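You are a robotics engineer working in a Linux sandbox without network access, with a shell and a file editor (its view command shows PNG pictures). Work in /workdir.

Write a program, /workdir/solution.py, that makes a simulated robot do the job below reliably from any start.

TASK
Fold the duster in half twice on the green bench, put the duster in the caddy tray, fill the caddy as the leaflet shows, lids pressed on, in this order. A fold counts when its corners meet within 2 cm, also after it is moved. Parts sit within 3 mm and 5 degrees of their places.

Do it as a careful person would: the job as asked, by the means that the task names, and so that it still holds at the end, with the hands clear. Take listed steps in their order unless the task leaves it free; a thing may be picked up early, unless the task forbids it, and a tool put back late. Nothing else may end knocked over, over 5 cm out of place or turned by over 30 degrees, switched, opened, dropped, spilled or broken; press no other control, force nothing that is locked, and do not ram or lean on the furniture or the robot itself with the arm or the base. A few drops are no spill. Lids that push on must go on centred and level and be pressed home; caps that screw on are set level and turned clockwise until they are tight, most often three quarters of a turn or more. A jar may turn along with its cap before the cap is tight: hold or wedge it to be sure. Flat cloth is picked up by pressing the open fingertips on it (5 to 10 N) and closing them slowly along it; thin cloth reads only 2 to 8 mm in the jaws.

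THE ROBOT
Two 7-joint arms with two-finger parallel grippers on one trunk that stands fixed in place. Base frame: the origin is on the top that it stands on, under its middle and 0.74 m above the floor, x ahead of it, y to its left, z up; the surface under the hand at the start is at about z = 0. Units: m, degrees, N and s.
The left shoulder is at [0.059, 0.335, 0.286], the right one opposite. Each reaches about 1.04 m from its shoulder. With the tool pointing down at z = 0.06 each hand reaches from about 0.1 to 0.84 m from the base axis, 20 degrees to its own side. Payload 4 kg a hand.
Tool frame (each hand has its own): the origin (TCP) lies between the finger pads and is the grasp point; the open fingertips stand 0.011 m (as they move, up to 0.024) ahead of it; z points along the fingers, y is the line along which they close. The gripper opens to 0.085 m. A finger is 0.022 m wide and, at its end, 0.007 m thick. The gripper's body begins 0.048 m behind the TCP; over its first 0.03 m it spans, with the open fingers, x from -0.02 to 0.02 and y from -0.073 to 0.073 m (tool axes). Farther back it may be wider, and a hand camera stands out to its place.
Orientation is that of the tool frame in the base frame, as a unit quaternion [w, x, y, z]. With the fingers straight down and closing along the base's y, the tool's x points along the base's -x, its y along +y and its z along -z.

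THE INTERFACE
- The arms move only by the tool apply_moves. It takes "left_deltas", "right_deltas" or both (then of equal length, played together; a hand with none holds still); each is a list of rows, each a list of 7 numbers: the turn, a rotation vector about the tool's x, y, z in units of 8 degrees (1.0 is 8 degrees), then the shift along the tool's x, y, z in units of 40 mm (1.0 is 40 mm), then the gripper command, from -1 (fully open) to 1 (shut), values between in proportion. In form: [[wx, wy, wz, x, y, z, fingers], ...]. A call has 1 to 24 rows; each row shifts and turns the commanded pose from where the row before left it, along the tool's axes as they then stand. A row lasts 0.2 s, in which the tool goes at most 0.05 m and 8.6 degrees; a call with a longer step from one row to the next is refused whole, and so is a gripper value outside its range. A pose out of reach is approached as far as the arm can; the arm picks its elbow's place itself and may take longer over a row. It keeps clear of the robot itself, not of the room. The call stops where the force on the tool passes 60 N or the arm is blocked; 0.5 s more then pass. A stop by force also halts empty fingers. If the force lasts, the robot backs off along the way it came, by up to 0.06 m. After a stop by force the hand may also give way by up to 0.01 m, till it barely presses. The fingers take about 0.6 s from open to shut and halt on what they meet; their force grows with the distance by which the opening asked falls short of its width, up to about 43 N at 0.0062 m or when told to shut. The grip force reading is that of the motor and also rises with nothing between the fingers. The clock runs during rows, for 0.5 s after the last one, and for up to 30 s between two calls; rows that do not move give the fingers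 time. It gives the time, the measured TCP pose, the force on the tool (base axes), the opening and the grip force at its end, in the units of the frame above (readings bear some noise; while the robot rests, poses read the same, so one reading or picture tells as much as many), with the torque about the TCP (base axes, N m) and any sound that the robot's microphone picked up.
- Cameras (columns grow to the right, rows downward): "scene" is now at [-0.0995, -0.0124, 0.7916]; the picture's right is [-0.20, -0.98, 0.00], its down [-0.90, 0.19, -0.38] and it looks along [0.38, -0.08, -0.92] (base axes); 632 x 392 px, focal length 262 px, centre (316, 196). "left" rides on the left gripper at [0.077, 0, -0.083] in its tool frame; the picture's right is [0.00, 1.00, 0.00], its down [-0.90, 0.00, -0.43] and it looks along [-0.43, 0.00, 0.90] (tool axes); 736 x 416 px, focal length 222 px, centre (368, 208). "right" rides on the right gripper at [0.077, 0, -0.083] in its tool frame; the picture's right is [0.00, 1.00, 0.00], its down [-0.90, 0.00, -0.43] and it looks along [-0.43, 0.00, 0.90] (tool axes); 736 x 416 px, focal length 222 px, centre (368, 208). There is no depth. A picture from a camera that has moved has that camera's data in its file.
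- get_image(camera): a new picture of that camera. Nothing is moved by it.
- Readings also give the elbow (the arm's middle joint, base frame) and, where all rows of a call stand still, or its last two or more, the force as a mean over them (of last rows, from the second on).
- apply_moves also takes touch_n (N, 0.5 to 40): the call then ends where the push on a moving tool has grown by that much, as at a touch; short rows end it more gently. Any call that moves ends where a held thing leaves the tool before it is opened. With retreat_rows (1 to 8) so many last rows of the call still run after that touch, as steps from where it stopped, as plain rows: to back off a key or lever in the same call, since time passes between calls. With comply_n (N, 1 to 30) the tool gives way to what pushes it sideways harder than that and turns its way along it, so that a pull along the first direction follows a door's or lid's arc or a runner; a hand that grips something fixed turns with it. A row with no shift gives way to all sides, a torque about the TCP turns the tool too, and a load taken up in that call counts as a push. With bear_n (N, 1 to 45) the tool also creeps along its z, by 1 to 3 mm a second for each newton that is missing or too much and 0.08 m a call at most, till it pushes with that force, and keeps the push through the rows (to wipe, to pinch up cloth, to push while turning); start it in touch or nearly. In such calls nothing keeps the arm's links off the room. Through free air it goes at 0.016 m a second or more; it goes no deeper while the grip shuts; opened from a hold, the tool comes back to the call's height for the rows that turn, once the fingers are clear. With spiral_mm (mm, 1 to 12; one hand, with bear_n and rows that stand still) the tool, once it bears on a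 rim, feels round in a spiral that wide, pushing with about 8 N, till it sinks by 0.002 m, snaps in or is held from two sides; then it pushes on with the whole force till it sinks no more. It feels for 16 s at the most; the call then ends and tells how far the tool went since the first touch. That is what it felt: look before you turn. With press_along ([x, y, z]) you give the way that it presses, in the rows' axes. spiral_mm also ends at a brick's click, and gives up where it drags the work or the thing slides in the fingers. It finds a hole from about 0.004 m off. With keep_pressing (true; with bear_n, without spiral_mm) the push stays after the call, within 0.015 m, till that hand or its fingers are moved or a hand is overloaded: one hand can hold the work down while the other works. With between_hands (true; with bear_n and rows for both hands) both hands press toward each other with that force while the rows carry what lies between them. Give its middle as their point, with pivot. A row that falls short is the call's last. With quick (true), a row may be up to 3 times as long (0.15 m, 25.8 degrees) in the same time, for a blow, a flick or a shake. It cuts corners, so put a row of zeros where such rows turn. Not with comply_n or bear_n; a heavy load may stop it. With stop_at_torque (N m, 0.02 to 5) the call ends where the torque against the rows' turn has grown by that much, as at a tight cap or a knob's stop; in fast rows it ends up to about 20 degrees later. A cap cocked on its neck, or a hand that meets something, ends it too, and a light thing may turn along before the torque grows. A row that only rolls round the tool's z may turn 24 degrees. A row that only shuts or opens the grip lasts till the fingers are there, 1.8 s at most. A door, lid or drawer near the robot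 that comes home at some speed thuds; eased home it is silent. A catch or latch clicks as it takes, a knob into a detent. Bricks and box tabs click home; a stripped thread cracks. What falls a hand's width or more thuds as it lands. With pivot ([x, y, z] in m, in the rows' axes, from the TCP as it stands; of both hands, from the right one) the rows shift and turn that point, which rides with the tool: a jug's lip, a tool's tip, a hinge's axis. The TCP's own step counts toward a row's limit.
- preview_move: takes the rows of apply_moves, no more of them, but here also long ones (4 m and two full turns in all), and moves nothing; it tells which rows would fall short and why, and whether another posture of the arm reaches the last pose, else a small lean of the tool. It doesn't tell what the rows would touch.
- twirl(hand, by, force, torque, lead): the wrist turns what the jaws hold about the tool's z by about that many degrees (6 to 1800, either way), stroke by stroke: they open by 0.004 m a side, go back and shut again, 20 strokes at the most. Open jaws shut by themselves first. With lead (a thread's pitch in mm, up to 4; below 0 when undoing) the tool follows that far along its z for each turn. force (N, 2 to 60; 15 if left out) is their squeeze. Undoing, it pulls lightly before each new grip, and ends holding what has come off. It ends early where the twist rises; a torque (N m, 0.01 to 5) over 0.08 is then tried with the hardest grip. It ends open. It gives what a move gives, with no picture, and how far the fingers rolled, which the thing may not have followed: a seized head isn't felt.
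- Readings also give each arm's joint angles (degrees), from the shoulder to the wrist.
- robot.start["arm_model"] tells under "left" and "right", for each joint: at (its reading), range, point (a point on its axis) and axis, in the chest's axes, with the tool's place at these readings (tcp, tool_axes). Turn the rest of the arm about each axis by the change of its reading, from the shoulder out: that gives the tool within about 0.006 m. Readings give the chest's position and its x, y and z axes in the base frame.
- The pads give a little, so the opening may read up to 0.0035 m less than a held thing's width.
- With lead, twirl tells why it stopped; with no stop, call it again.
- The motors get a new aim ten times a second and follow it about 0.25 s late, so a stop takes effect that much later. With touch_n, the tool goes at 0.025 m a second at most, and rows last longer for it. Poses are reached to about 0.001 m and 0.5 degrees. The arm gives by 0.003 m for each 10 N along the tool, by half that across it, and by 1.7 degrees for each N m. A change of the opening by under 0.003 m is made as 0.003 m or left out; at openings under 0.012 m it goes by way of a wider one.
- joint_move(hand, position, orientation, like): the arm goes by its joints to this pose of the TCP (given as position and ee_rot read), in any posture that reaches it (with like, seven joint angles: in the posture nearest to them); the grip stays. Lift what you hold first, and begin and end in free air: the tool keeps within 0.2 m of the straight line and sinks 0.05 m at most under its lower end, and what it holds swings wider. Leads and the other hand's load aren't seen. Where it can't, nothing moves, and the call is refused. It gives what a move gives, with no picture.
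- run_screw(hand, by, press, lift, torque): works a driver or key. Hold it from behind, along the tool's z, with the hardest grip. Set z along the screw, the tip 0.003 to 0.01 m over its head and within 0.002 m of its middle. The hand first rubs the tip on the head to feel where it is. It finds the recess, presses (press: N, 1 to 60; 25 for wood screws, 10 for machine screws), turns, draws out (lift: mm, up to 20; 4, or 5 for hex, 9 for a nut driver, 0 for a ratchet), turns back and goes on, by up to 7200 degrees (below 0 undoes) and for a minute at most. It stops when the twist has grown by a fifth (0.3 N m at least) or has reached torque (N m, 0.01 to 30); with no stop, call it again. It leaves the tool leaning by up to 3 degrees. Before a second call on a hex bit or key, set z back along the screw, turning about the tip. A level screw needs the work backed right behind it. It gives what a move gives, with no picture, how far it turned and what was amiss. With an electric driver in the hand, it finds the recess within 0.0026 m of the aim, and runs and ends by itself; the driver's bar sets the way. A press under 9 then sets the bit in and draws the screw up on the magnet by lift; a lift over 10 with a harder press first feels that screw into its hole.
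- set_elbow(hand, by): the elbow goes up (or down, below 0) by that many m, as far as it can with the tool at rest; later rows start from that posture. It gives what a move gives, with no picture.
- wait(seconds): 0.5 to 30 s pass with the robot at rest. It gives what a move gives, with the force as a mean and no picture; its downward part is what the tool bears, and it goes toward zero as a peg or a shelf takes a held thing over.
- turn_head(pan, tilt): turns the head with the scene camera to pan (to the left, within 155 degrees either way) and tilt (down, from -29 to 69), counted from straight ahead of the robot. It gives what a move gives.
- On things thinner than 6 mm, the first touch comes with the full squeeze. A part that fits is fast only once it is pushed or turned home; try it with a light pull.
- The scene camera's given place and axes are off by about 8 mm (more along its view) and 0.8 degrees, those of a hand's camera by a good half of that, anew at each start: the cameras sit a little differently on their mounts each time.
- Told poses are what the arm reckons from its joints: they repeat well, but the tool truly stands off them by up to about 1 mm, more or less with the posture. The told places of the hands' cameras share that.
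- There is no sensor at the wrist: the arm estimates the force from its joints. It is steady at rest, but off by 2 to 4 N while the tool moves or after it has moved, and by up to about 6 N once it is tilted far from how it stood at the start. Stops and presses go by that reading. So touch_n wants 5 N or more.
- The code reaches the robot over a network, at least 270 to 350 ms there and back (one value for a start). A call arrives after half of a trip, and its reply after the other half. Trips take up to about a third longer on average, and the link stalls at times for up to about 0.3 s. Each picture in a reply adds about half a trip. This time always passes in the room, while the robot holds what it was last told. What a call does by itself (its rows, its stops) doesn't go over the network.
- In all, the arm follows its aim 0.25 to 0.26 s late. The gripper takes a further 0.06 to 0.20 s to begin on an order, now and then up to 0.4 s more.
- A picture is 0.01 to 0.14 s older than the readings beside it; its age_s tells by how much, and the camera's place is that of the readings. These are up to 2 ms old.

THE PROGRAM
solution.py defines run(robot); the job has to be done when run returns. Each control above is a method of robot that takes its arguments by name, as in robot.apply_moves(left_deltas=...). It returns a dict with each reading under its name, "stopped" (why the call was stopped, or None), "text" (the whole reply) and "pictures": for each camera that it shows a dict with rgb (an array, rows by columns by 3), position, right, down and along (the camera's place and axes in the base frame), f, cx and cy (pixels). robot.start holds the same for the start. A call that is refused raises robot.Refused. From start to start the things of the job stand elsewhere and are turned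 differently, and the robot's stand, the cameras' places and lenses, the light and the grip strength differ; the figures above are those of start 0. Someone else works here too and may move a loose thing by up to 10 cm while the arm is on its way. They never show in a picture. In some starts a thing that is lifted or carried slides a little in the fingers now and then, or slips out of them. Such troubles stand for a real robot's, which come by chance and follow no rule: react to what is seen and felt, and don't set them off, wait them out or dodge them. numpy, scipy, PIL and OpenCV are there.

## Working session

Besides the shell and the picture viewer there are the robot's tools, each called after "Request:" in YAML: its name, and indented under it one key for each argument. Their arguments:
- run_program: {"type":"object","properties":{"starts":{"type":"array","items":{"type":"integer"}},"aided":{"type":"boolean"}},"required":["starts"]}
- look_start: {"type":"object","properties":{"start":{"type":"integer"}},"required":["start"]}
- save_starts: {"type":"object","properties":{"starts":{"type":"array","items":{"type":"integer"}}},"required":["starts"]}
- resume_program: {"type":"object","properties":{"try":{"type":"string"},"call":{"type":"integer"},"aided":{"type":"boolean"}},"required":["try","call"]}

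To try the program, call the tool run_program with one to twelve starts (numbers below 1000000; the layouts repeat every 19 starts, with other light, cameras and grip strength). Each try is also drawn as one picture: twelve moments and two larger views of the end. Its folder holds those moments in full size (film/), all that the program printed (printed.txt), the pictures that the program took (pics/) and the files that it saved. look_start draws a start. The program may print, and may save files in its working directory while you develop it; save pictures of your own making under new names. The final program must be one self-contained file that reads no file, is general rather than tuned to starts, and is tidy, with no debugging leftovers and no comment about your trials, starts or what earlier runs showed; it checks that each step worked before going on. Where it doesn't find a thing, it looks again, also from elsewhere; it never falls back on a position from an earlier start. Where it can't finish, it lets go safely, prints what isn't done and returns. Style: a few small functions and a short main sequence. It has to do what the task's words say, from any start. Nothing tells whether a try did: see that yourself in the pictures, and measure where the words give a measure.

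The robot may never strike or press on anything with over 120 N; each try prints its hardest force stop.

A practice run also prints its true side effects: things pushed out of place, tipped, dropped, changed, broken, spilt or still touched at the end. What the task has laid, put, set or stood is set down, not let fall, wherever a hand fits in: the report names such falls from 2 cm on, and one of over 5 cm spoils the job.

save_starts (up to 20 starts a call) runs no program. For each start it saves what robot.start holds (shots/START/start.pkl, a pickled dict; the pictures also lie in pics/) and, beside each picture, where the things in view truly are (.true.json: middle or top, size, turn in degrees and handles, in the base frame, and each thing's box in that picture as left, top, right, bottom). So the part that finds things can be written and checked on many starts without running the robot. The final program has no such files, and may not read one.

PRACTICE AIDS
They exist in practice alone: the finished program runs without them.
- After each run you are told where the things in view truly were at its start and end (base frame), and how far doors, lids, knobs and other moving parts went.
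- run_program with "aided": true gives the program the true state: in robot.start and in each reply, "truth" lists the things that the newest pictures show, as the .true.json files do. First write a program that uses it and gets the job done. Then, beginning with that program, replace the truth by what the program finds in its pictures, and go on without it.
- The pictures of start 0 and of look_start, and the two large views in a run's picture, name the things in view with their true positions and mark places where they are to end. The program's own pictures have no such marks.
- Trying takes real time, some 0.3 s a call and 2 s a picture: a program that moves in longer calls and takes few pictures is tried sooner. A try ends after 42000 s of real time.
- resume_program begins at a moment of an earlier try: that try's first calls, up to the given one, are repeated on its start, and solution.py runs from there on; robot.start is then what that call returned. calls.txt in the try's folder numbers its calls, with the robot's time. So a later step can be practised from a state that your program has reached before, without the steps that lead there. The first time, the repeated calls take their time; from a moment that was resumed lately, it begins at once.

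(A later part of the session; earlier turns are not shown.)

```bash
cd /workdir && for s in 285 287 289 292 293 286; do echo == $s; grep -E "pinched|hung|laid|L 2|L 4" runs/037_start$s/log.txt | tail -8 | cut -c8-230; done; cat dev/t_f7.py
```

```text
== 285
     laid 77 [0.0027, 0.002] [[-286,-100,3],[-70,104,3],[-73,106,2],[-284,-101,1]]
 VIEW 85 t 176 L 2 [382,390] [147,294,146,291] bl [0,6,4,1] w 2 hem 6 open 0.51 GAP [4,3] z[3,3,2,1]
     pinched 104 [0.0053, 0.0048] [[-113,-74,3],[81,104,3],[80,109,2],[-111,-75,1]]
     hung 107 [0.0053, 0.0048] [[-11,28,35],[7,16,31],[8,21,28],[-6,21,28]]
     laid 109 [0.0053, 0.0048] [[-131,33,6],[-121,27,1],[-133,28,1],[-133,28,4]]
 VIEW 118 t 256 L 4 [343,318] [151,152,146,152] bl [4,4,2,3] w 1 hem 7 open 0.27 GAP 13 [[2,6,6],[12,-1,1],[0,0,1],[0,0,4]]
     laid 129 [0.0036] [[-118,139,24],[-114,140,19],[-123,138,19],[-122,136,22]]
 VIEW 137 t 297 L 4 [414,82] [149,156,148,149] bl [2,5,5,4] w 2 hem 9 open 0.27 GAP 9 [[5,1,24],[8,2,19],[0,0,19],[0,-2,22]]
== 287
     laid 78 [0.0024, 0.0024] [[-287,-99,3],[-74,106,3],[-72,111,1],[-281,-97,1]]
 VIEW 86 t 176 L 2 [385,442] [150,296,148,291] bl [2,3,4,2] w 1 hem 7 open 0.51 GAP [6,7] z[3,3,1,1]
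     pinched 105 [0.0055, 0.0059] [[-114,-77,3],[77,106,3],[78,111,1],[-109,-75,1]]
     hung 108 [0.0053, 0.0059] [[-9,24,31],[9,16,31],[10,21,28],[-4,19,29]]
     laid 110 [0.0053, 0.0059] [[-134,31,5],[-124,24,1],[-132,28,2],[-133,27,3]]
 VIEW 119 t 255 L 4 [343,319] [148,151,147,150] bl [2,3,3,4] w 1 hem 5 open 0.26 GAP 13 [[-2,3,5],[8,-4,1],[0,0,2],[-2,-1,3]]
     laid 130 [0.0053] [[-124,136,24],[-120,137,19],[-125,138,21],[-125,135,22]]
 VIEW 138 t 293 L 4 [414,83] [149,154,148,147] bl [1,5,5,4] w 2 hem 8 open 0.26 GAP 7 [[1,-2,24],[5,-1,19],[0,0,21],[-1,-3,22]]
== 289
     laid 121 [0.0023, 0.0023] [[-288,-100,3],[-79,107,3],[-78,107,1],[-287,-102,1]]
 VIEW 129 t 257 L 2 [382,441] [294,145,296,147] bl [3,3,2,2] w 2 hem 4 open 0.51 GAP [2,3] z[3,3,1,1]
     pinched 148 [0.0046, 0.0027] [[-109,-78,3],[79,107,3],[79,107,1],[-108,-80,1]]
     hung 151 [0.0046, 0.003] [[-7,26,34],[15,20,32],[15,18,30],[-2,22,28]]
     laid 153 [0.0042, 0.003] [[-132,30,4],[-116,30,1],[-133,28,1],[-133,29,3]]
 VIEW 162 t 342 L 4 [344,318] [146,152,149,151] bl [2,2,5,3] w 1 hem 7 open 0.27 GAP 16 [[1,2,4],[16,2,1],[0,0,1],[0,1,2]]
     laid 173 [0.003] [[-127,125,24],[-119,133,19],[-129,126,20],[-130,124,22]]
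 VIEW 181 t 381 L 4 [413,79] [154,157,149,146] bl [2,9,6,5] w 2 hem 11 open 0.27 GAP 15 [[3,-1,24],[11,7,19],[0,0,20],[0,-2,22]]
== 292
     laid 94 [0.0027, 0.0024] [[-288,-102,3],[-77,105,3],[-77,110,1],[-283,-102,1]]
 VIEW 102 t 216 L 2 [382,391] [149,297,146,291] bl [0,4,2,1] w 3 hem 7 open 0.51 GAP [5,5] z[3,3,1,1]
     pinched 121 [0.0048, 0.0032] [[-111,-78,3],[79,105,3],[78,111,1],[-106,-78,1]]
     hung 124 [0.0044, 0.0032] [[-6,25,33],[9,17,30],[10,22,28],[2,18,29]]
     laid 126 [0.0044, 0.0032] [[-132,30,5],[-122,23,1],[-132,27,2],[-132,26,3]]
 VIEW 135 t 290 L 4 [344,318] [151,154,145,150] bl [3,5,2,2] w 1 hem 7 open 0.27 GAP 12 [[3,4,5],[11,-4,1],[0,0,2],[1,-1,4]]
     laid 146 [0.004] [[-115,140,23],[-108,143,19],[-117,141,19],[-117,138,22]]
 VIEW 154 t 330 L 4 [419,84] [153,156,147,147] bl [1,8,5,4] w 3 hem 9 open 0.27 GAP 11 [[3,-1,24],[9,2,19],[0,0,19],[0,-3,22]]
== 293
     laid 77 [0.0024, 0.0024] [[-288,-102,3],[-76,104,3],[-75,111,1],[-285,-98,1]]
 VIEW 85 t 185 L 2 [381,441] [147,298,146,291] bl [1,5,3,3] w 2 hem 8 open 0.52 GAP [7,5] z[3,3,1,1]
     pinched 104 [0.0038, 0.0046] [[-112,-77,3],[78,104,3],[78,111,1],[-109,-75,1]]
     hung 107 [0.0038, 0.0046] [[-10,30,36],[12,18,34],[13,22,30],[-2,25,31]]
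     laid 109 [0.0035, 0.0046] [[-132,35,5],[-121,27,1],[-133,30,2],[-132,32,3]]
 VIEW 118 t 264 L 4 [342,318] [149,151,145,150] bl [3,3,3,3] w 1 hem 5 open 0.27 GAP 14 [[1,5,5],[12,-3,1],[0,0,1],[0,2,3]]
     laid 129 [0.0035] [[-115,138,24],[-108,140,19],[-116,139,19],[-116,137,22]]
 VIEW 137 t 305 L 4 [419,83] [151,155,148,148] bl [2,5,5,5] w 2 hem 8 open 0.26 GAP 9 [[2,-1,24],[8,1,19],[0,0,19],[0,-2,22]]
== 286
     laid 179 [0.0024, 0.002] [[-289,-101,3],[-77,106,5],[-75,108,2],[-283,-99,1]]
 VIEW 190 t 376 L 2 [383,441] [148,299,148,294] bl [2,3,5,3] w 2 hem 10 open 0.51 GAP [4,7] z[3,5,2,1]
     pinched 209 [0.004, 0.0036] [[-109,-81,3],[78,104,5],[79,108,3],[-107,-84,1]]
     hung 212 [0.004, 0.0036] [[-5,20,32],[11,13,31],[11,18,30],[-6,15,27]]
     laid 214 [0.004, 0.0036] [[-133,29,4],[-115,28,1],[-130,25,1],[-134,25,3]]
 VIEW 223 t 456 L 4 [319,317] [146,151,148,150] bl [2,1,4,3] w 1 hem 6 open 0.26 GAP 19 [[-3,3,4],[15,2,1],[0,0,1],[-4,-1,3]]
     laid 235 [0.0052] [[-111,143,24],[-101,148,19],[-110,144,20],[-114,141,23]]
 VIEW 244 t 500 L 4 [369,85] [153,157,147,147] bl [1,8,5,4] w 3 hem 10 open 0.27 GAP 15 [[-1,-1,24],[9,4,19],[0,0,20],[-4,-3,23]]
# flap lengths in the second fold, hung and laid
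import sys,re,glob,numpy as np
for run in sys.argv[1:]:
  for d in sorted(glob.glob(f'/workdir/runs/{run}_start*')):
    seg=re.split(r'VIEW ',open(d+'/log.txt').read())
    for a,b in zip(seg[1:],seg[2:]):
        if ' L 2 ' in a.split('\n')[0] and ' laid ' in a and ' pinched ' in a and 'regrip' not in a and (g:=re.search(r'GAP (\d+) (\[.*\]\])',b)):
            P,H,L=(np.array(eval(re.search(t+r' \d+ \[.*?\] (\[.*\]\])',a)[1])) for t in('pinched','hung','laid')); F=np.array(eval(g[2]))
            print(d[-12:].replace('_start',':'),re.search(r'pinched \d+ (\[.*?\])',a)[1],'P',np.linalg.norm(P[:,:2],axis=1).round().astype(int),'hung',165-H[:,2],'x',H[:,0],'laid',-L[:,0],'y',L[:,1],'end',F[:,0],g[1])
```

```bash
cd /workdir && cat dev/ed.py && python3 - <<'E'
import sys; sys.path.insert(0,'dev')
from ed import sub
sub('80_cloth_see',
'''        self.area = self.mask.sum() * CELL ** 2
        self.heaped = self.area < 0.35 * SIDE ** 2
''','''        self.area = self.mask.sum() * (CELL / SIDE) ** 2    # as a share of the flat duster's
        self.heaped, self.open = self.area < 0.35, self.area > 0.6
''',
'''        corners, (image, least, share) = [], (self.any_hem, 0.2, 0.5) if self.area > 0.6 * SIDE ** 2 else (self.flat_hem, 0.22, 0.65)
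''','''        corners = []
''',
'''            hem = [self.at(image, corner.point + along[..., None] * a + depth[..., None] * b).max(axis=0).mean()
                   for a, b in (corner.sides, corner.sides[::-1])]
            if abs(angle_between(*corner.sides) - 95) < 18 and norm(corner.point - self.outline[i]) < 0.006:
                corners.append(replace(corner, hemmed=min(hem) > max(least, share * max(hem))))
''','''            hem = [self.at(self.flat_hem, corner.point + along[..., None] * a + depth[..., None] * b).max(axis=0).mean()
                   for a, b in (corner.sides, corner.sides[::-1])]
            hemmed = np.roll(self.rim[1], 19 - i)[:39].mean() > 0.88 if self.open else min(hem) > max(0.22, 0.65 * max(hem))
            if abs(angle_between(*corner.sides) - 95) < 18 and norm(corner.point - self.outline[i]) < 0.006:
                corners.append(replace(corner, hemmed=hemmed))
''',
'''    def hem_ends(self):''','''    def tuck(self):
        """The fold in the outline that is nearest to a corner, as a point and the way inward; None if it is hemmed all round."""
        normals, hemmed = self.rim
        bare = self.outline[~ndimage.maximum_filter1d(hemmed, 7, mode="wrap")]
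        if len(bare) == 0:
            return None
        near = ~hemmed & (norm(self.outline - bare[norm(bare[:, None] - self.quad).min(axis=1).argmin()]) < 0.025)
        return self.outline[near].mean(axis=0), -unit(normals[near].sum(axis=0))

    def hem_ends(self):''')
s=open('dev/cached.py').read()
if 'V.open' not in s:
    s=s.replace("            yield run","            if 'open' not in D: V.area/=SIDE**2; V.open=V.area>.6\n            yield run"); open('dev/cached.py','w').write(s)
open('dev/t_runs.py','w').write('''from cached import *
for key,V,C,o in cached(*sys.argv[1:]):
    if o<.75: continue
    n,h=V.rim; h=ndimage.median_filter(h,7,mode='wrap'); k=np.argmax(h); lab,c=ndimage.label(~np.roll(h,-k)); L=sorted(np.bincount(lab)[1:].tolist())[::-1][:3]
    inside=[norm((V.outline-c)[:,:2]).min() for c in C]; T=V.tuck()
    print(key[1:],o,'A',round(V.area,2),L,'in',(np.array(inside)*1000).round().astype(int),'z',(C[:,2]*1000).round().astype(int).max(),'bl',round(V.blunt.max()*1000),'w',round(V.waviness*1000),'h',round(V.hem_depth()*1000),''.join('h' if c.hemmed else '-' for c in V.corners),'M'*(V.middle_line is not None),'' if T is None else 'T%d:%d'%(norm(C-T[0]).argmin(),norm(C-T[0]).min()*1000))
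''')
E
grep -n "SIDE \*\* 2" src/*.py; cd dev && python3 t_runs.py 037 036
```

```text
def sub(p,*pairs):
    p=p if '/' in p else [f for f in __import__('glob').glob('/workdir/src/*.py') if p in f][0]
    s=open(p).read()
    for a,b in zip(pairs[::2],pairs[1::2]):
        assert s.count(a)==1,(p,a,s.count(a)); s=s.replace(a,b)
    open(p,'w').write(s)
src/85_cloth.py:191:    least = 35 if fussy and view.area > 0.6 * SIDE ** 2 else -10    # spreading it sideways as well would crease it both ways
src/85_cloth.py:398:            stuck = (stuck + 1) % 3 if area - 0.01 < view.area < min(area + 0.005, 0.65 * SIDE ** 2) else 0
37:285:61 0.99 A 0.99 [] in [4 3 4 3] z 2 bl 4 w 2 h 4 hhhh M 
37:286:79 0.8 A 0.8 [60, 50] in [ 4  3 15 48] z 1 bl 28 w 21 h 4 h-h  T3:65
37:286:94 0.84 A 0.84 [49] in [ 3  3  3 46] z 1 bl 18 w 12 h 4 h-hh  T3:62
37:286:109 0.87 A 0.87 [54] in [ 3  3  3 59] z 1 bl 17 w 16 h 4 hhh  T3:63
37:286:124 0.86 A 0.87 [52] in [ 4  2  4 55] z 1 bl 15 w 17 h 4 hhh  T3:61
37:286:139 0.87 A 0.87 [57] in [ 4  3  3 59] z 1 bl 17 w 17 h 4 hhh  T3:62
37:286:163 0.88 A 0.89 [14] in [3 2 3 3] z 1 bl 7 w 11 h 5 -hhhh M T1:101
37:287:62 0.97 A 0.98 [] in [5 4 3 3] z 1 bl 3 w 3 h 5 hhhh M 
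37:288:66 0.81 A 0.81 [30] in [3 4 3 2] z 1 bl 15 w 16 h 13 h-hh  T3:58
37:288:81 0.96 A 0.97 [11] in [5 4 4 8] z 1 bl 9 w 2 h 4 hhh M T3:8
37:288:96 0.94 A 0.95 [8] in [3 4 4 3] z 1 bl 10 w 7 h 5 hhh  T3:5
37:288:111 0.97 A 0.98 [] in [4 4 3 1] z 1 bl 5 w 2 h 4 hhhh M 
37:289:60 0.94 A 0.94 [56] in [ 4  3 34  0] z 9 bl 26 w 10 h 4 hhh M T2:34
37:289:75 0.97 A 0.98 [49] in [ 4  3 23  3] z 2 bl 26 w 13 h 4 hhh M T2:26
37:289:90 0.98 A 0.98 [39] in [ 5  3 20  3] z 2 bl 22 w 9 h 4 hhh M T2:21
37:289:105 0.99 A 1.0 [] in [3 3 3 3] z 3 bl 5 w 2 h 4 hhhh M 
37:290:67 0.95 A 0.96 [106] in [ 5  3 12  4] z 1 bl 15 w 11 h 4 hh-h M T2:31
37:290:82 0.93 A 0.94 [154] in [5 3 7 4] z 1 bl 7 w 4 h 4 hh-h M T2:33
37:292:63 0.84 A 0.84 [25] in [3 3 3 2] z 1 bl 16 w 16 h 14 hh-hh  T3:42
37:292:78 0.99 A 0.98 [] in [4 3 3 3] z 2 bl 4 w 2 h 4 hhhh M 
37:293:61 0.98 A 0.98 [] in [3 4 5 3] z 2 bl 4 w 3 h 4 hhhh M 
37:301:78 0.78 A 0.78 [195, 41] in [ 5 13 38  4] z 1 bl 33 w 28 h 4 hh--  T1:39
37:301:93 0.94 A 0.95 [90] in [ 5 21  3  3] z 1 bl 17 w 11 h 5 hh-  T1:30
37:301:108 0.94 A 0.95 [98] in [ 6 22  3  3] z 1 bl 21 w 16 h 4 hhh-  T1:31
37:301:127 0.95 A 0.96 [81, 9] in [ 5 30  4  2] z 1 bl 29 w 23 h 4 h-h- M T3:10
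37:301:142 0.96 A 0.96 [96] in [ 5 23  4  3] z 1 bl 26 w 20 h 4 hhh- M T1:30
37:301:168 0.88 A 0.88 [66] in [4 3 4 3] z 1 bl 20 w 15 h 4 hhh- M T1:21
37:303:165 0.82 A 0.83 [176] in [4 4 3 2] z 3 bl 10 w 17 h 4 hhh-  T1:32
37:303:189 0.79 A 0.8 [] in [4 4 3 4] z 1 bl 13 w 8 h 7 hhhh M 
36:266:70 0.78 A 0.79 [214] in [3 5 6 5] z 1 bl 5 w 9 h 4 -hhh M T1:23
36:266:96 0.82 A 0.82 [] in [4 3 5 4] z 1 bl 6 w 4 h 4 hhhh M 
36:266:123 0.85 A 0.86 [227] in [3 1 6 4] z 1 bl 4 w 10 h 4 hhh- M T1:23
36:266:155 0.87 A 0.88 [] in [3 4 5 4] z 1 bl 7 w 4 h 4 hhhh M 
36:268:74 0.84 A 0.84 [4] in [4 3 4 4] z 1 bl 11 w 7 h 5 hhhh M 
36:269:73 0.86 A 0.86 [] in [5 3 3 4] z 1 bl 8 w 4 h 4 hhhh M 
36:272:72 0.85 A 0.85 [109, 12] in [3 3 5 5] z 1 bl 6 w 10 h 5 -hhh M T0:27
36:272:96 0.83 A 0.83 [16] in [4 4 4 5] z 1 bl 16 w 10 h 4 -hhh M T0:20
36:272:123 0.84 A 0.84 [27, 4] in [4 3 4 4] z 1 bl 7 w 8 h 4 hhh  T0:18
36:272:138 0.97 A 0.97 [30] in [4 3 4 5] z 18 bl 6 w 7 h 4 hhh M T0:22
36:272:153 0.96 A 0.97 [28] in [1 3 4 4] z 18 bl 5 w 7 h 4 hhh M T0:23
36:275:75 0.88 A 0.89 [131, 10] in [5 3 3 4] z 1 bl 5 w 10 h 4 hhhh M T1:51
36:276:72 0.91 A 0.91 [] in [3 3 1 3] z 6 bl 7 w 8 h 4 hhhh M 
36:278:76 0.81 A 0.81 [155, 38] in [4 0 5 4] z 1 bl 5 w 20 h 4 hh--  T2:18
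36:278:91 0.92 A 0.93 [164] in [5 2 3 3] z 1 bl 5 w 9 h 4 hhh-  T1:32
36:278:115 0.86 A 0.86 [] in [4 2 3 4] z 2 bl 10 w 7 h 4 hhhh M 
36:279:84 0.96 A 0.97 [75] in [5 3 5 4] z 3 bl 8 w 7 h 4 hh-h M T2:15
36:279:111 0.82 A 0.83 [] in [4 4 3 3] z 4 bl 15 w 11 h 4 hhhh M 
36:280:72 0.86 A 0.86 [] in [2 4 5 3] z 2 bl 11 w 8 h 4 hhhh M 
36:281:71 0.82 A 0.81 [16] in [ 5 10  5  5] z 3 bl 10 w 5 h 4 hhh M T1:10
36:281:95 0.81 A 0.82 [180, 17] in [5 9 3 5] z 4 bl 13 w 19 h 4 hhh  T1:9
36:281:121 0.84 A 0.85 [13] in [5 8 3 5] z 3 bl 9 w 4 h 8 hhh M T1:9
36:281:146 0.8 A 0.81 [191, 15] in [5 9 3 5] z 4 bl 13 w 20 h 4 hhh  T1:9
36:281:171 0.9 A 0.9 [13] in [5 9 3 4] z 3 bl 12 w 5 h 4 hhh M T1:9
36:281:196 0.82 A 0.83 [193, 14] in [5 9 3 5] z 5 bl 16 w 16 h 4 hhh M T1:9
36:282:114 0.81 A 0.8 [16, 14, 8] in [5 3 5 3] z 1 bl 6 w 9 h 4 hhhh  T1:49
36:282:138 0.82 A 0.84 [160, 9] in [3 3 3 3] z 5 bl 4 w 7 h 4 hhhh M T1:40
36:282:317 0.79 A 0.8 [142, 34, 15] in [37 20  3  9] z 1 bl 31 w 18 h 4 h-  T0:60
36:282:343 0.9 A 0.92 [35, 15] in [ 1 19  4  6] z 8 bl 20 w 4 h 4 hh  T3:6
36:282:369 0.84 A 0.85 [29, 14] in [ 2 16  3  8] z 7 bl 19 w 6 h 4 hh  T3:8
36:282:384 0.93 A 0.95 [33, 14] in [ 2 18  3  8] z 8 bl 20 w 7 h 4 hh  T3:7
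36:282:410 0.85 A 0.86 [32, 13, 6] in [ 1 19  2  7] z 9 bl 19 w 8 h 5 h-  T3:7
36:282:437 0.85 A 0.87 [30] in [ 1 17  3  2] z 12 bl 17 w 4 h 5 hhh  T1:16
36:282:452 0.97 A 0.98 [32] in [ 1 17  3  3] z 8 bl 13 w 5 h 4 hhh M T1:16
36:282:478 0.8 A 0.81 [27, 4] in [ 1 13  2  3] z 12 bl 11 w 8 h 4 hhh M T1:13
36:284:384 0.75 A 0.75 [130, 32, 12] in [ 3 59  2  7] z 23 bl 24 w 20 h 60 h  T3:11
36:284:399 0.86 A 0.86 [135, 10, 4] in [ 0 69  1  7] z 13 bl 26 w 17 h 65 hh  T3:10
36:284:426 0.8 A 0.81 [15, 10] in [4 3 1 7] z 17 bl 7 w 17 h 5 hhh M T3:10
36:284:451 0.89 A 0.9 [10] in [2 4 3 7] z 16 bl 8 w 6 h 5 hhh M T3:11
36:284:477 0.8 A 0.81 [7] in [2 3 2 6] z 17 bl 7 w 11 h 5 hhh M T3:13
36:284:492 0.86 A 0.87 [8] in [2 3 3 6] z 16 bl 10 w 3 h 5 hhh M T3:12
```

```bash
cd /workdir && python3 - <<'E'
import sys,re; sys.path.insert(0,'dev')
from ed import sub
s=open('src/85_cloth.py').read()
def swap(name,new):
    global s
    m=re.search(r'^def '+name+r'\(.*?(?=^def |\Z)',s,re.S|re.M); s=s[:m.start()]+(new.strip('\n')+'\n\n\n' if new else '')+s[m.end():]
swap('draw_out','''
def draw_out(rig, view):
    """Draw the duster along by a corner, which pulls out what lies loose or trails under it. A heap is drawn away from the robot."""
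    goals = [beside(rig, *place) for place in ((0.65, 0.35), (0.65, 0.56), (0.28, 0.56), (0.26, 0.35), (0.28, 0.23), (0.42, 0.23))]
    choices = [(corner, goal, 1 + 0.6 * corner.hemmed) for corner in view.corners for goal in goals]
    choices += [(view.corner_towards(unit(level(goal - view.middle))), goal, 0.3) for goal in goals]
    choices += [(corner, (corner.point + 0.12 * unit(corner.point - view.middle)).clip(beside(rig, 0.25, 0.215), beside(rig, 0.66, 0.58)), 1.6)
                for corner in view.corners if corner.hemmed and view.open]

    def promise(corner, goal, worth):
        way = level(goal - corner.point)
        outward = np.interp(angle_between(way, corner.point - view.middle), [50 + 30 * view.heaped, 90], [1, 0])
        loose = 5 + 1000 * view.slack(corner) if view.open else 50 + 300 * view.heaped * unit(way)[0]
        return worth * outward * (loose + np.maximum(-view.folds() @ unit(way), 0).sum()) * min(norm(way), 0.24)

    for corner, goal, _ in sorted(choices, key=lambda choice: -promise(*choice))[:12]:
        with suppress(NoRoom):
            log('  drag', mm(corner.point[:2] - beside(rig, 0, 0)[:2]), mm(goal[:2] - beside(rig, 0, 0)[:2]))
            drag_along(rig, view, corner.point + 0.014 * unit(corner.sides.sum(axis=0)), goal)
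            return level(goal) + 0.13 * unit(level(view.middle - goal))
    raise NoRoom("the duster is out of reach")


def push_in(rig, view):
    """Push the duster inward where it is tucked under. What lies below clings to the bench and rolls out."""
    edge, inward = view.tuck()
    log('ACT B')
    drag_along(rig, view, edge + 0.012 * inward, edge + 0.082 * inward)
    return view.middle
''')
swap('drag_along','''
def drag_along(rig, view, spot, goal):
    """Press the shut fingertips on the cloth and draw it along the bench."""
    if ground(rig, spot[None])[0] > 0:
        raise NoRoom("that part of the duster is not on the bench")
    yaw = (bearing(spot - view.middle) - 35) % 180 + 125
    start, end = (upright(rig, [level(p, 0.001)], [yaw]) for p in (spot, goal))
    come_down(rig, view, start, [end], 0)
    rig.play({"left": [[0] * 6 + [1]] * 6}, bear_n=8)
    rig.glide({"left": [end["left"]]}, 0.09, bear_n=8)
    cnote(rig, 'slid', ['left'])
    rig.glide({"left": [shifted(rig.tool("left"), 0.07 * Z)]}, 0.08)
''')
swap('lay','''
def lay(rig, up, down):
    carry(rig, up)
    cnote(rig, 'hung', HANDS)
    carry(rig, down, 0.08)
    cnote(rig, 'laid', HANDS)
''')
swap('fold_again','''
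def pinning(laid, off, back):
    """Poses in which the right hand leaves its grip and comes down on the cloth behind the left hand."""
    spot = level(apply(laid["left"], Z * fingertip(0))) + 0.095 * back
    over = [pose(spot + step, downward(bearing(back) - 90, 12)) @ pose(-Z * fingertip(0))
            for step in ((0, -0.1, 0.06), (0, -0.005, 0.035), (0, -0.005, 0.008))]
    return [{"left": laid["left"], "right": frame} for frame in [stance["right"] for stance in off] + over]


def tauten(rig, pins, back):
    """Hold the folded layers down with the right hand, while the left one pulls the slack out of them."""
    pins = [{"right": stance["right"]} for stance in pins]
    release(rig, pins[:3])
    rig.jaws({"right": 0})
    rig.glide({"right": [stance["right"] for stance in pins[3:]]}, 0.08)
    rig.play({"right": [[0] * 6 + [1]] * 6}, bear_n=on_top(rig, ["right"], 4), keep_pressing=True)
    log('  pin', mm(tips_of(rig, ['right'])[0, 2]), rig.force('right'), rig.force('left'))
    with suppress(Slipped):
        rig.glide({"left": [shifted(rig.tool("left"), -0.018 * back)]}, 0.02)
    log('  pulled', mm(tips_of(rig, ['right'])[0, 2]), rig.force('right'), rig.force('left'))
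    cnote(rig, 'taut', HANDS)
    rig.glide({"right": [shifted(rig.tool("right"), 0.03 * Z), pins[3]["right"]]}, 0.06)


def fold_again(rig, view):
    """Fold the doubled duster across."""
    ends, back = (view.quad + np.roll(view.quad, -1, axis=0))[np.argsort(view.size)[2:]] / 2, heading(178)
    ends, end = ends[np.argsort(ends @ view.folds().sum(axis=0))], beside(rig, (rig.room.board[0, 3] + 0.39) / 2, 0.31)
    grips, up, down, off = halving(rig, ends + np.outer([-0.025, 0.012], unit(ends[0] - ends[1])), end, bearing(back) - 90)
    pins = pinning(down[-1], off, back)
    come_down(rig, view, grips, up + down + pins, 0.045)
    rig.glide({"left": [shifted(rig.tool("left"), 0.04 * Z)]}, 0.08)
    take_both_layers(rig, grips)
    lay(rig, up, down)
    tauten(rig, pins, back)
    release(rig, [{"left": shifted(stance["left"], -0.018 * back)} for stance in off])
    return end + 0.05 * heading(170)
''')
swap('loosen','''
def lift_open(rig, view, afresh):
    """Open the duster by lifting it: by one edge if there is one to be had, and else, to start afresh, by any spot."""
    if on_bench(rig, view) and not afresh:
        for pair in edge_pairs(view, fussy=True) + edge_pairs(view, fussy=False):
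            with suppress(NoRoom):
                return spread(rig, view, *pair)
    with suppress(NoRoom):
        return hang(rig, view)
    return draw_out(rig, view)


def flatten_and_fold(rig, view, attempt):
    """Drag the duster about for as long as that opens it further, and fold it once it lies flat. If it will not, lift it."""
    widest, idle = view.area, 0
    while on_bench(rig, view):
        if view.middle_line is not None and view.flaws() <= (idle > 2) * (1 + (attempt > 4)):
            with suppress(NoRoom):
                return fold_once(rig, view)
        if idle > (4 if view.open and view.hem_depth() < 0.02 else 0):
            break
        try:
            view = overview(rig, (push_in if idle % 2 and view.tuck() else draw_out)(rig, view))
            vnote(rig, view)
        except NoRoom:
            log('ACT n')
        widest, idle = max(widest, view.area), 0 if view.area > widest + 0.03 else idle + 1
    return lift_open(rig, view, afresh=attempt % 3 == 2 and not view.open)
''')
swap('advance','''
def advance(rig, view, attempt):
    """Take the next step with the duster, going by how it lies. Gives where it should be afterwards."""
    if view.layers and on_bench(rig, view):
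        with suppress(NoRoom):
            return stow(rig, view) if view.layers == 4 else fold_again(rig, view)
    return flatten_and_fold(rig, view, attempt)
''')
swap('do_duster','''
def do_duster(rig, middle):
    """Spread the duster, fold it twice and put it in the tray; what is seen to have gone wrong is done again."""
    for attempt in range(24):
        try:
            middle, view = None, overview(rig, spot_duster(rig) if middle is None else middle)
            vnote(rig, view)
            if view.layers == 4 and over_tray(rig, view.quad):
                return
            middle = advance(rig, view, attempt)
        except Trouble as trouble:
            log('TROUBLE', trouble)
            print(f"duster: {trouble}; trying again")
            put_down(rig)
    raise Trouble("the duster is not folded and in the tray")
''')
open('src/85_cloth.py','w').write(s.rstrip('\n')+'\n')
sub('85_cloth','view.area > 0.6 * SIDE ** 2 else -10','view.open else -10',
'''    lay(rig, up, down, off)
    return end + 0.06 * heading(120)''','''    lay(rig, up, down)
    release(rig, off)
    return end + 0.06 * heading(120)''',
'''def over_tray(rig, points):''','''def on_bench(rig, view):
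    return ground(rig, view.middle[None])[0] == 0


def over_tray(rig, points):''',
'''        except NoRoom:
            log('ACT n')
''','''        except NoRoom:
            log('ACT n')
            idle += 1
''')
sub('80_cloth_see','''    def hem_ends(self):''','''    def slack(self, corner):
        """By how much the distances from a corner to the other true corners miss those of a flat duster."""
        spans = np.array([norm(other.point - corner.point) for other in self.corners if other.hemmed])
        return np.abs(spans[:, None] - SIDE * np.sqrt([0, 1, 2])).min(axis=1).sum() * corner.hemmed

    def flaws(self):
        """2 if a corner is missing, 1 if the duster is only creased or tucked under, 0 if it lies quite flat."""
        return 2 if sum(corner.hemmed for corner in self.corners) < 4 else int(self.area < 0.95 or self.tuck() is not None)

    def hem_ends(self):''')
sub('40_see','''        likely = np.array([(1 + np.square(self.tones - np.float32(mean)) @ np.float32(spread) ** -2 / 8) ** -6
                           for _, mean, spread in SHADES])
        belongs = np.float32([[name in colour for name, _, _ in SHADES] for colour in COLOURS])
        return np.tensordot(belongs, likely / (likely.sum(axis=0) + 1e-4), 1)

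    def chance(self, *colours):
        return sum(self.chances[COLOURS.index(colour)] for colour in colours)
''','''        tones = np.log(cv2.GaussianBlur(self.rgb, (0, 0), 0.7) + 0.04) @ np.float32([[1 / 3, 1, 0], [1 / 3, -1, 1], [1 / 3, 0, -1]])
        likely = [(1 + np.square(tones - np.float32(mean)) @ np.float32(spread) ** -2 / 8) ** -6 for _, mean, spread in SHADES]
        total = sum(likely) + 1e-4
        return np.array([np.float16(sum(odds for odds, shade in zip(likely, SHADES) if shade[0] in colour) / total) for colour in COLOURS])

    def chance(self, colour):
        return np.float32(self.chances[COLOURS.index(colour)])
''','''    @cached_property
    def tones(self):
        logs = np.log(cv2.GaussianBlur(self.rgb, (0, 0), 0.7) + 0.04)
        return logs @ np.float32([[1 / 3, 1, 0], [1 / 3, -1, 1], [1 / 3, 0, -1]])

''','')
sub('50_caddy','''    free = picture.free.copy()
''','''    rest = copy(picture)
    rest.free = picture.free.copy()
''','cv2.fillConvexPoly(free,','cv2.fillConvexPoly(rest.free,','return replace(picture, free=free)','return rest')
sub('10_geom','from dataclasses import dataclass, field, replace','from copy import copy\nfrom dataclasses import dataclass, replace')
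E
grep -n "\.tones\|\.chance(\|field(" src/*.py; cat dev/off.py dev/why.py | head -90
```

```text
src/50_caddy.py:40:    green = sum(p.free[c] * (2 * p.chance("green")[c] - 1) for p, c in zip(pictures, cells)).mean(axis=1).clip(-1, 1)
src/55_parts.py:132:    votes = (seen * [cv2.blur(p.chance(colour), (5, 5))[c] for p, c in zip(pictures, cells)]).sum(axis=0) / (seen.sum(axis=0) + 0.7)
# offline stand-in for the robot: kinematics only
import pickle,glob,sys,numpy as np
sys.path.insert(0,'/workdir/dev')
def load_src(*extra):
    src=''.join(open(f).read() for f in sorted(glob.glob('/workdir/src/*.py')))+open('/workdir/dev/devlib.py').read()+''.join(open(f).read() for f in extra)
    import types
    m=types.ModuleType('__main__'); ns=m.__dict__; exec(compile(src,'/tmp/all.py','exec'),ns); open('/tmp/all.py','w').write(src); return ns
class Fake:
    class Refused(Exception): pass
    def __init__(s,ns,start):
        s.ns=ns; s.start=pickle.load(open(f'/workdir/shots/{start}/start.pkl','rb')); s.st=dict(s.start); s.t=0; s.n=0
        s.arms={h:ns['Arm'](s.start['arm_model'][h],s.start['chest position']) for h in ('left','right')}
        s.q={h:np.radians(s.start[h+'_joint angles']) for h in s.arms}; s.rig=None; s.verbose=True
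    def reply(s):
        st=dict(s.st); st['stopped']=None; s.n+=1
        for h,a in s.arms.items():
            T=a.forward(s.q[h][None])[0][0]; x,y,z,w=s.ns['Rotation'].from_matrix(T[:3,:3]).as_quat()
            st[h+'_position']=T[:3,3].tolist(); st[h+'_ee_rot']=[w,x,y,z]; st[h+'_joint angles']=np.degrees(s.q[h]).round(1).tolist()
        st['time_s']=round(s.t,1); s.st=st; return st
    def apply_moves(s,left_deltas=None,right_deltas=None,**kw):
        R=s.ns['Rotation']; rows={h:r for h,r in (('left',left_deltas),('right',right_deltas)) if r}
        T={h:s.arms[h].forward(s.q[h][None])[0][0] for h in rows}; n=len(next(iter(rows.values()))); worst={h:[1,99,True] for h in rows}; stop=None
        for i in range(n):
            for h in rows:
                r=np.array(rows[h][i]); assert np.linalg.norm(r[:3])*8<=8.6 and np.linalg.norm(r[3:6])*.04<=.05,r
                T[h]=T[h]@s.ns['pose'](r[3:6]*.04,R.from_rotvec(r[:3]*8,degrees=True).as_matrix())
                q,ok=s.arms[h].solve(T[h],s.q[h][None],12); s.q[h]=q[0]; worst[h][2]&=bool(ok[0]); s.st[h+'_grip_width']=(1-r[6])/2*.085
            s.t+=.2
            if s.rig:
                old=s.rig.state; s.rig.state=s.reply(); s.n-=1
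                for h in rows:
                    worst[h][0]=min(worst[h][0],s.rig.clearance(h,s.q[h][None])[0]); worst[h][1]=min(worst[h][1],s.arms[h].slack(s.q[h]))
                s.rig.state=old
            if 'touch_n' in kw and min(t[2,3] for t in T.values())<.026: stop='as much as was asked'; break
        s.t+=.9
        for h,w in worst.items():
            if s.verbose and (w[0]<-.003 or w[1]<0 or not w[2]): print('   !! call',s.n+1,h,'clear',round(w[0],3),'slack',round(w[1],1),'reached',w[2],np.degrees(s.q[h]).round(),T[h][:3,3].round(3))
        r=s.reply(); r['stopped']=stop; return r
    def joint_move(s,hand,position,orientation,like):
        s.t+=np.abs(np.degrees(s.q[hand])-like).max()/22+.9; s.q[hand]=np.radians(like); return s.reply()
    def wait(s,seconds): s.t+=seconds; return s.reply()
    def turn_head(s,**k): return s.reply()
def why(rig,hand,frames):
    arm=rig.arms[hand]
    for k,f in enumerate(frames):
        q=arm.postures(f)
        if not len(q): log('  frame',k,'no IK'); continue
        centres,radii=rig.body(hand,q); other=HANDS[hand=='left']
        o,orad=rig.body(other,rig.joints(other)[None])
        room=(rig.room.distance(centres)-radii); 
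        D=norm(centres[:,:,None]-o[0][None,None])-radii[None,:,None]-orad[None,None]
        i=np.argmax(np.minimum(rig.clearance(hand,q),arm.slack(q)/300))
        a,b=np.unravel_index(D[i].argmin(),D[i].shape)
        log('  frame',k,f[:3,3],'n',len(q),'clear',rig.clearance(hand,q)[i],'slack',arm.slack(q)[i],'room',room[i].min(),int(room[i].argmin()),'other',D[i].min(),int(a),int(b),centres[i,a],o[0,b],np.degrees(q[i]).round())
_travel=Rig.travel
def _tr(self,hand,*frames,**k):
    try: return _travel(self,hand,*frames,**k)
    except Trouble:
        why(self,hand,frames); raise
Rig.travel=_tr
def why_trace(rig,h,rows,alone):
    arm=rig.arms[h]; q=arm.postures(rows[0])
    if not len(q): return log('  ',h,'no IK at start')
    alive=np.ones(len(q),bool)
    for k,f in enumerate(rows):
        m,reached=arm.solve(f,q,6); cl=rig.clearance(h,m,alone); sl=arm.slack(m); jump=np.abs(m-q).max(1)
        ok=alive&reached&(cl>-.002)&(sl>0)&(jump<.45)
        if not ok.any():
            i=np.flatnonzero(alive)[np.argmax(np.minimum(cl,sl/300)[alive])]; c,r=rig.body(h,m[i][None]); room=rig.room.distance(c[0])-r
            return log('  ',h,'dies at row',k,'of',len(rows),f[:3,3],'alive',alive.sum(),'reached',reached[i],'clear',cl[i],'room',room.min(),int(room.argmin()),'slack',sl[i],'jump',jump[i],np.degrees(m[i]).round())
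        alive,q=ok,m
    log('  ',h,'ok',alive.sum())
_pp=Rig.paired_postures
def _ppw(self,paths):
    r=_pp(self,paths)
    if not r:
        for h,rows in zip(HANDS,rough_rows(*(paths[h] for h in HANDS))): why_trace(self,h,rows,HANDS)
    return r
Rig.paired_postures=_ppw
def here_why(rig):
    for h in HANDS:
        q=rig.joints(h)[None]; c,r=rig.body(h,q); room=rig.room.distance(c[0])-r
        log('  HERE',h,np.degrees(q[0]).round(),'clear',rig.clearance(h,q)[0],'room',room.min(),int(room.argmin()),c[0,room.argmin()],'own',rig.own_gaps(c,r)[0],'slack',rig.arms[h].slack(q)[0])
_why=why
def why(rig,*a): here_why(rig); _why(rig,*a)
_sr=Rig.swing_route
def _srw(self,hand,q,goals):
    r=_sr(self,hand,q,goals)
    if not r and len(goals): log('  no swing',hand,np.degrees(goals[0]).round(),self.clearance(hand,np.linspace(q,goals[0],12)).round(3)); here_why(self)
    return r
```

```bash
cd /workdir && python3 - <<'E'
import sys,re; sys.path.insert(0,'dev')
from ed import sub
sub('85_cloth','''        try:
            view = overview(rig, (push_in if idle % 2 and view.tuck() else draw_out)(rig, view))
            vnote(rig, view)
        except NoRoom:
            log('ACT n')
            idle += 1
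''','''        with suppress(NoRoom):
            view = overview(rig, (push_in if idle % 2 and view.tuck() else draw_out)(rig, view))
            vnote(rig, view)
''')
sub('/workdir/dev/t_dry.py','advance(rig,V,2*stuck if stuck else int(reset),True)','advance(rig,V,2*stuck)')
open('dev/exp16.py','w').write('''EX={'n':0}
_overview=overview
def overview(*a,**k):
    EX['n']+=1
    if EX['n']>15: raise SystemExit
    return _overview(*a,**k)
def fill_caddy(rig): pass
_run=run
def run(robot):
    import resource
    with suppress(SystemExit): _run(robot)
    log('RSS',resource.getrusage(resource.RUSAGE_SELF).ru_maxrss//1000)
''')
E
time ONLY="f2 stow" bash dev/dry.sh "0 1 3 4 5 2" "6 7 8 12 16 18"
```

```text
   !! call 39 right clear -0.004 slack 21.7 reached True [  63.   40.    5.   96.  -16.   35. -139.] [0.309 0.157 0.084]
0 [ 0.42 -0.11] | f2 79s | stow 42s
   !! call 41 right clear -0.006 slack 23.7 reached True [  62.   34.    4.  107.  -17.   29. -137.] [0.284 0.107 0.084]
1 [ 0.36 -0.16] | f2 81s | stow 43s
   !! call 39 right clear -0.006 slack 20.5 reached True [  60.   34.    1.  107.  -13.   29. -140.] [0.284 0.107 0.084]
3 [ 0.36 -0.16] | f2 82s | stow 43s
4 [ 0.42 -0.16] | f2 80s | stow 42s
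5 [ 0.42 -0.21] | f2 80s | stow 42s
2 [ 0.42 -0.21] | f2 82s | stow 42s
6 [ 0.42 -0.21] | f2 92s | stow 42s
   !! call 39 right clear -0.004 slack 21.7 reached True [  63.   40.    5.   96.  -16.   35. -139.] [0.309 0.157 0.084]
7 [ 0.42 -0.11] | f2 79s | stow 42s
8 [ 0.42 -0.21] | f2 79s | stow 42s
12 [ 0.42 -0.21] | f2 91s | stow 42s
   !! call 42 right clear -0.005 slack 21.7 reached True [  63.   40.    5.   96.  -16.   35. -139.] [0.309 0.157 0.084]
16 [ 0.42 -0.11] | f2 81s | stow 42s
18 [ 0.42 -0.16] | f2 81s | stow 42s
real	0m10.330s
user	0m19.224s
sys	0m0.475s
```

```bash
cd /workdir && cat > /tmp/x.py <<'E'
_t=tauten
def tauten(rig,pins,back):
    g=rig.glide
    def gl(paths,*a,**k):
        for h,p in paths.items():
            for f in rough_rows([rig.tool(h),*p])[0][1:]:
                g({h:[f]},*a,**k)
                c,r=rig.body('right',rig.joints('right')[None]); o,orad=rig.body('left',rig.joints('left')[None])
                D=norm(c[0,:,None]-o[0])-r[:,None]-orad; i,j=np.unravel_index(D.argmin(),D.shape)
                print(h,mm(tips_of(rig)),'gap',mm(D.min()),i,j,mm(c[0,i]),mm(o[0,j]),'room',mm((rig.room.distance(c[0])-r).min()))
    rig.glide=gl; _t(rig,pins,back); rig.glide=g
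E
EXTRA=/tmp/x.py ONLY=f2 python3 dev/t_dry.py 1 | cut -c1-200
```

```text
right [[379,209,13],[398,96,20]] gap 38 20 19 [490,64,154] [490,191,172] room 12
right [[379,209,13],[390,96,47]] gap 35 20 18 [482,65,182] [506,189,195] room 31
right [[379,209,13],[376,97,73]] gap 38 20 18 [469,65,207] [506,189,195] room 53
right [[379,209,13],[350,101,69]] gap 41 15 11 [478,41,340] [502,177,366] room 55
right [[379,209,13],[326,105,65]] gap 48 14 10 [414,38,380] [469,176,406] room 62
right [[379,209,13],[301,110,62]] gap 69 14 5 [335,41,387] [317,200,486] room 60
right [[379,209,13],[285,121,58]] gap 64 14 5 [282,52,384] [317,200,486] room 56
right [[379,209,13],[284,149,50]] gap 46 14 4 [282,80,377] [266,227,446] room 48
right [[379,209,13],[284,177,43]] gap 25 14 4 [282,108,370] [266,227,446] room 41
right [[379,209,13],[284,205,35]] gap 8 14 4 [282,136,362] [266,227,446] room 34
right [[379,209,13],[284,207,8]] gap 24 12 4 [265,107,374] [266,227,446] room 6
left [[397,208,13],[284,207,8]] gap 21 14 4 [282,138,335] [271,228,440] room 6
   !! call 50 right clear -0.007 slack 23.6 reached True [  68.   45.    6.   91.  -17.   35. -143.] [0.284 0.202 0.057]
right [[397,208,13],[284,207,33]] gap 4 14 4 [282,138,360] [271,228,440] room 31
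   !! call 51 right clear -0.004 slack 24.0 reached True [  67.   42.    6.   94.  -17.   34. -142.] [0.284 0.182 0.067]
right [[397,208,13],[284,187,43]] gap 14 14 4 [282,117,369] [271,228,440] room 41
right [[397,208,13],[284,162,48]] gap 33 14 4 [282,93,375] [271,228,440] room 46
right [[397,208,13],[284,137,54]] gap 51 14 5 [282,68,381] [323,202,479] room 52
right [[397,208,13],[284,112,60]] gap 68 14 5 [282,43,387] [323,202,479] room 59
1 [ 0.36 -0.16] | f2 93s
```

```bash
cd /workdir && python3 - <<'E'
import sys,re; sys.path.insert(0,'dev')
from ed import sub
sub('85_cloth','downward(bearing(back) - 90, 12))','downward(bearing(back) - 90, 20))','(0, -0.005, 0.035), (0, -0.005, 0.008))]','(0, 0, 0.035), (0, 0, 0.012))]')
E
ONLY="f2 near far f1 hang r2" bash dev/dry.sh "0 1 3 4" "6 7 12 18"; cd dev; cat > t_next.py <<'E'
# t_next.py RUN... : which drag would be chosen at each recorded view
from cached import *
from types import SimpleNamespace as NS
from truth_tab import truth
last=None; out=[]
def fake(rig,view,spot,goal): out.append((spot,goal))
ns['drag_along']=fake; ns['log']=lambda *a:None
for key,V,C,o in cached(*sys.argv[1:]):
    s=key.split(':')[1]
    if V.layers or not V.open: continue
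    c=level([t for t in truth(int(s)%19) if t['name']=='care caddy'][0]['centre']); rig=NS(room=Room(pose(c),pose(c)))
    draw_out(rig,V); spot,goal=out[-1]; T=V.tuck()
    print(key[4:],round(V.area,2),'flaws',V.flaws(),'M'*(V.middle_line is not None),'' if T is None else 'T%d'%norm(C-T[0]).argmin(),'corner',norm(C-spot).argmin(),(1000*(spot-c)[:2]).round().astype(int),'way',round(bearing(goal-spot)),round(1000*norm(goal-spot)),'out',round(angle_between(goal-spot,spot-V.middle)),'' if T is None else 'vs tuck %d'%angle_between(goal-spot,T[1]))
E
python3 t_next.py 037 036 | head -50
```

```text
0 [ 0.42 -0.11] | hang H[40] 57s | near S-[40,40] 72s | far B B S+[40,40] 138s | f1 43s | r2 S-[40,40] 73s | f2 80s
1 [ 0.36 -0.16] | hang H[40] 56s | near S-[40,40] 76s | far B B S+[40,40] 156s | f1 44s | r2 S-[40,40] 86s | f2 83s
3 [ 0.36 -0.16] | hang H[40] 58s | near S-[40,40] 74s | far B B S+[40,40] 142s | f1 44s | r2 S-[40,40] 86s | f2 83s
4 [ 0.42 -0.16] | hang H[40] 57s | near S-[40,40] 73s | far B B S+[40,40] 141s | f1 43s | r2 S-[40,40] 73s | f2 81s
6 [ 0.42 -0.21] | hang H[40] 66s | near S-[40,40] 78s | far B B S+[40,40] 142s | f1 44s | r2 S-[40,40] 73s | f2 83s
7 [ 0.42 -0.11] | hang H[40] 57s | near S-[40,40] 72s | far B B S+[40,40] 141s | f1 43s | r2 S-[40,40] 73s | f2 80s
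12 [ 0.42 -0.21] | hang H[40] 67s | near S-[40,40] 75s | far B B S+[40,40] 142s | f1 43s | r2 S-[40,40] 73s | f2 81s
18 [ 0.42 -0.16] | hang H[40] 58s | near S-[40,40] 72s | far B B S+[40,40] 146s | f1 43s | r2 S-[40,40] 73s | f2 81sTraceback (most recent call last):
  File "/workdir/dev/t_next.py", line 11, in <module>
    c=level([t for t in truth(int(s)%19) if t['name']=='care caddy'][0]['centre']); rig=NS(room=Room(pose(c),pose(c)))
                        ~~~~~^^^^^^^^^^^
  File "/workdir/dev/truth_tab.py", line 5, in truth
    for t in json.load(open(f'shots/{s}/pics/000_{c}.true.json'))['things']:
                       ~~~~^^^^^^^^^^^^^^^^^^^^^^^^^^^^^^^^^^^^^
FileNotFoundError: [Errno 2] No such file or directory: 'shots/0/pics/000_scene.true.json'
```

```bash
cd /workdir; python3 dev/t_next.py 037 036 | head -52
```

```text
Traceback (most recent call last):
  File "/workdir/dev/t_next.py", line 12, in <module>
    draw_out(rig,V); spot,goal=out[-1]; T=V.tuck()
    ~~~~~~~~^^^^^^^
  File "/tmp/all.py", line 1659, in draw_out
    log('  drag', mm(corner.point[:2] - beside(rig, 0, 0)[:2]), mm(goal[:2] - beside(rig, 0, 0)[:2]))
                  ^^
NameError: name 'mm' is not defined
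```

```bash
cd /workdir; sed -i "s/^ns\['drag_along'\]=fake;/ns['mm']=str; ns['drag_along']=fake;/" dev/t_next.py; python3 dev/t_next.py 037 036 | head -52
```

```text
285:61 0.99 flaws 0 M  corner 2 [152 488] way 44 128 out 2 
286:64 0.71 flaws 2  T2 corner 2 [193 387] way 62 196 out 53 vs tuck 158
286:79 0.8 flaws 2  T3 corner 0 [ 28 307] way -146 136 out 20 vs tuck 115
286:94 0.84 flaws 2  T3 corner 2 [211 474] way 50 114 out 17 vs tuck 36
286:109 0.87 flaws 2  T3 corner 1 [ 16 562] way 169 92 out 35 vs tuck 66
286:124 0.87 flaws 2  T3 corner 1 [-53 501] way 128 101 out 2 vs tuck 33
286:139 0.87 flaws 2  T3 corner 1 [ 15 562] way 169 93 out 35 vs tuck 64
286:163 0.89 flaws 1 M T1 corner 3 [203 318] way -49 134 out 1 vs tuck 1
287:62 0.98 flaws 0 M  corner 1 [-107  501] way 126 98 out 4 
288:66 0.81 flaws 2  T3 corner 2 [209 441] way 58 141 out 33 vs tuck 14
288:81 0.97 flaws 2 M T3 corner 0 [-15 316] way -140 130 out 1 vs tuck 106
288:96 0.95 flaws 2  T3 corner 2 [202 495] way 42 126 out 1 vs tuck 73
288:111 0.98 flaws 0 M  corner 0 [-18 310] way -139 128 out 2 
289:60 0.94 flaws 2 M T2 corner 3 [134 221] way -4 93 out 42 vs tuck 141
289:75 0.98 flaws 2 M T2 corner 0 [-173  288] way -84 74 out 59 vs tuck 45
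289:90 0.98 flaws 2 M T2 corner 0 [-67 346] way -121 134 out 20 vs tuck 5
289:105 1.0 flaws 0 M  corner 2 [136 505] way 39 120 out 7 
290:67 0.96 flaws 2 M T2 corner 1 [-99 499] way 129 105 out 3 vs tuck 120
290:82 0.94 flaws 2 M T2 corner 0 [-31 303] way -136 126 out 3 vs tuck 43
292:63 0.84 flaws 1  T3 corner 3 [ 84 236] way -19 63 out 36 vs tuck 156
292:78 0.98 flaws 0 M  corner 0 [-66 313] way -139 130 out 2 
293:61 0.98 flaws 0 M  corner 2 [149 496] way 41 127 out 2 
301:78 0.78 flaws 2  T1 corner 0 [-30 394] way -122 195 out 34 vs tuck 18
301:93 0.95 flaws 2  T1 corner 2 [160 477] way 46 123 out 5 vs tuck 121
301:108 0.95 flaws 2  T1 corner 3 [215 286] way -67 77 out 19 vs tuck 5
301:127 0.96 flaws 2 M T3 corner 2 [163 484] way 47 120 out 6 vs tuck 64
301:142 0.96 flaws 2 M T1 corner 3 [210 287] way -64 80 out 15 vs tuck 8
301:168 0.88 flaws 2 M T1 corner 0 [-72 300] way -134 120 out 7 vs tuck 58
303:165 0.83 flaws 2  T1 corner 0 [-74 330] way -131 134 out 1 vs tuck 58
303:189 0.8 flaws 1 M  corner 3 [139 340] way -40 134 out 3 
266:70 0.79 flaws 2 M T1 corner 3 [161 325] way -44 116 out 5 vs tuck 59
266:96 0.82 flaws 1 M  corner 2 [ 92 550] way 4 143 out 54 
266:123 0.86 flaws 2 M T1 corner 3 [171 313] way -48 111 out 9 vs tuck 61
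266:155 0.88 flaws 1 M  corner 3 [143 268] way -28 112 out 14 
268:74 0.84 flaws 1 M  corner 0 [-49 310] way -128 121 out 6 
269:73 0.86 flaws 1 M  corner 3 [219 342] way -49 117 out 7 
272:72 0.85 flaws 2 M T0 corner 3 [163 328] way -49 126 out 3 vs tuck 66
272:96 0.83 flaws 2 M T0 corner 3 [144 341] way -38 128 out 1 vs tuck 46
272:123 0.84 flaws 2  T0 corner 3 [165 306] way -49 121 out 1 vs tuck 11
272:138 0.97 flaws 2 M T0 corner 3 [187 292] way -53 97 out 3 vs tuck 21
272:153 0.97 flaws 2 M T0 corner 3 [187 347] way -53 96 out 18 vs tuck 35
275:75 0.89 flaws 1 M T1 corner 3 [228 334] way -54 113 out 10 vs tuck 66
276:72 0.91 flaws 1 M  corner 3 [180 311] way -52 105 out 13 
278:76 0.81 flaws 2  T2 corner 0 [-59 323] way -126 134 out 1 vs tuck 45
278:91 0.93 flaws 2  T1 corner 3 [132 284] way -32 132 out 2 vs tuck 46
278:115 0.86 flaws 1 M  corner 3 [138 336] way -42 134 out 2 
279:84 0.97 flaws 2 M T2 corner 1 [-108  502] way 126 97 out 4 vs tuck 137
279:111 0.83 flaws 1 M  corner 3 [146 295] way -42 119 out 8 
280:72 0.86 flaws 1 M  corner 3 [156 315] way -48 134 out 1 
281:71 0.81 flaws 2 M T1 corner 0 [-70 313] way -128 125 out 4 vs tuck 102
281:95 0.82 flaws 2  T1 corner 0 [-105  331] way -121 116 out 10 vs tuck 78
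281:121 0.85 flaws 2 M T1 corner 0 [-42 320] way -136 129 out 20 vs tuck 120
```

```bash
cd /workdir; bash dev/build.sh dev/notes.py dev/exp16.py
```

```text
DUPLICATES ['overview', 'fill_caddy', 'run']
```

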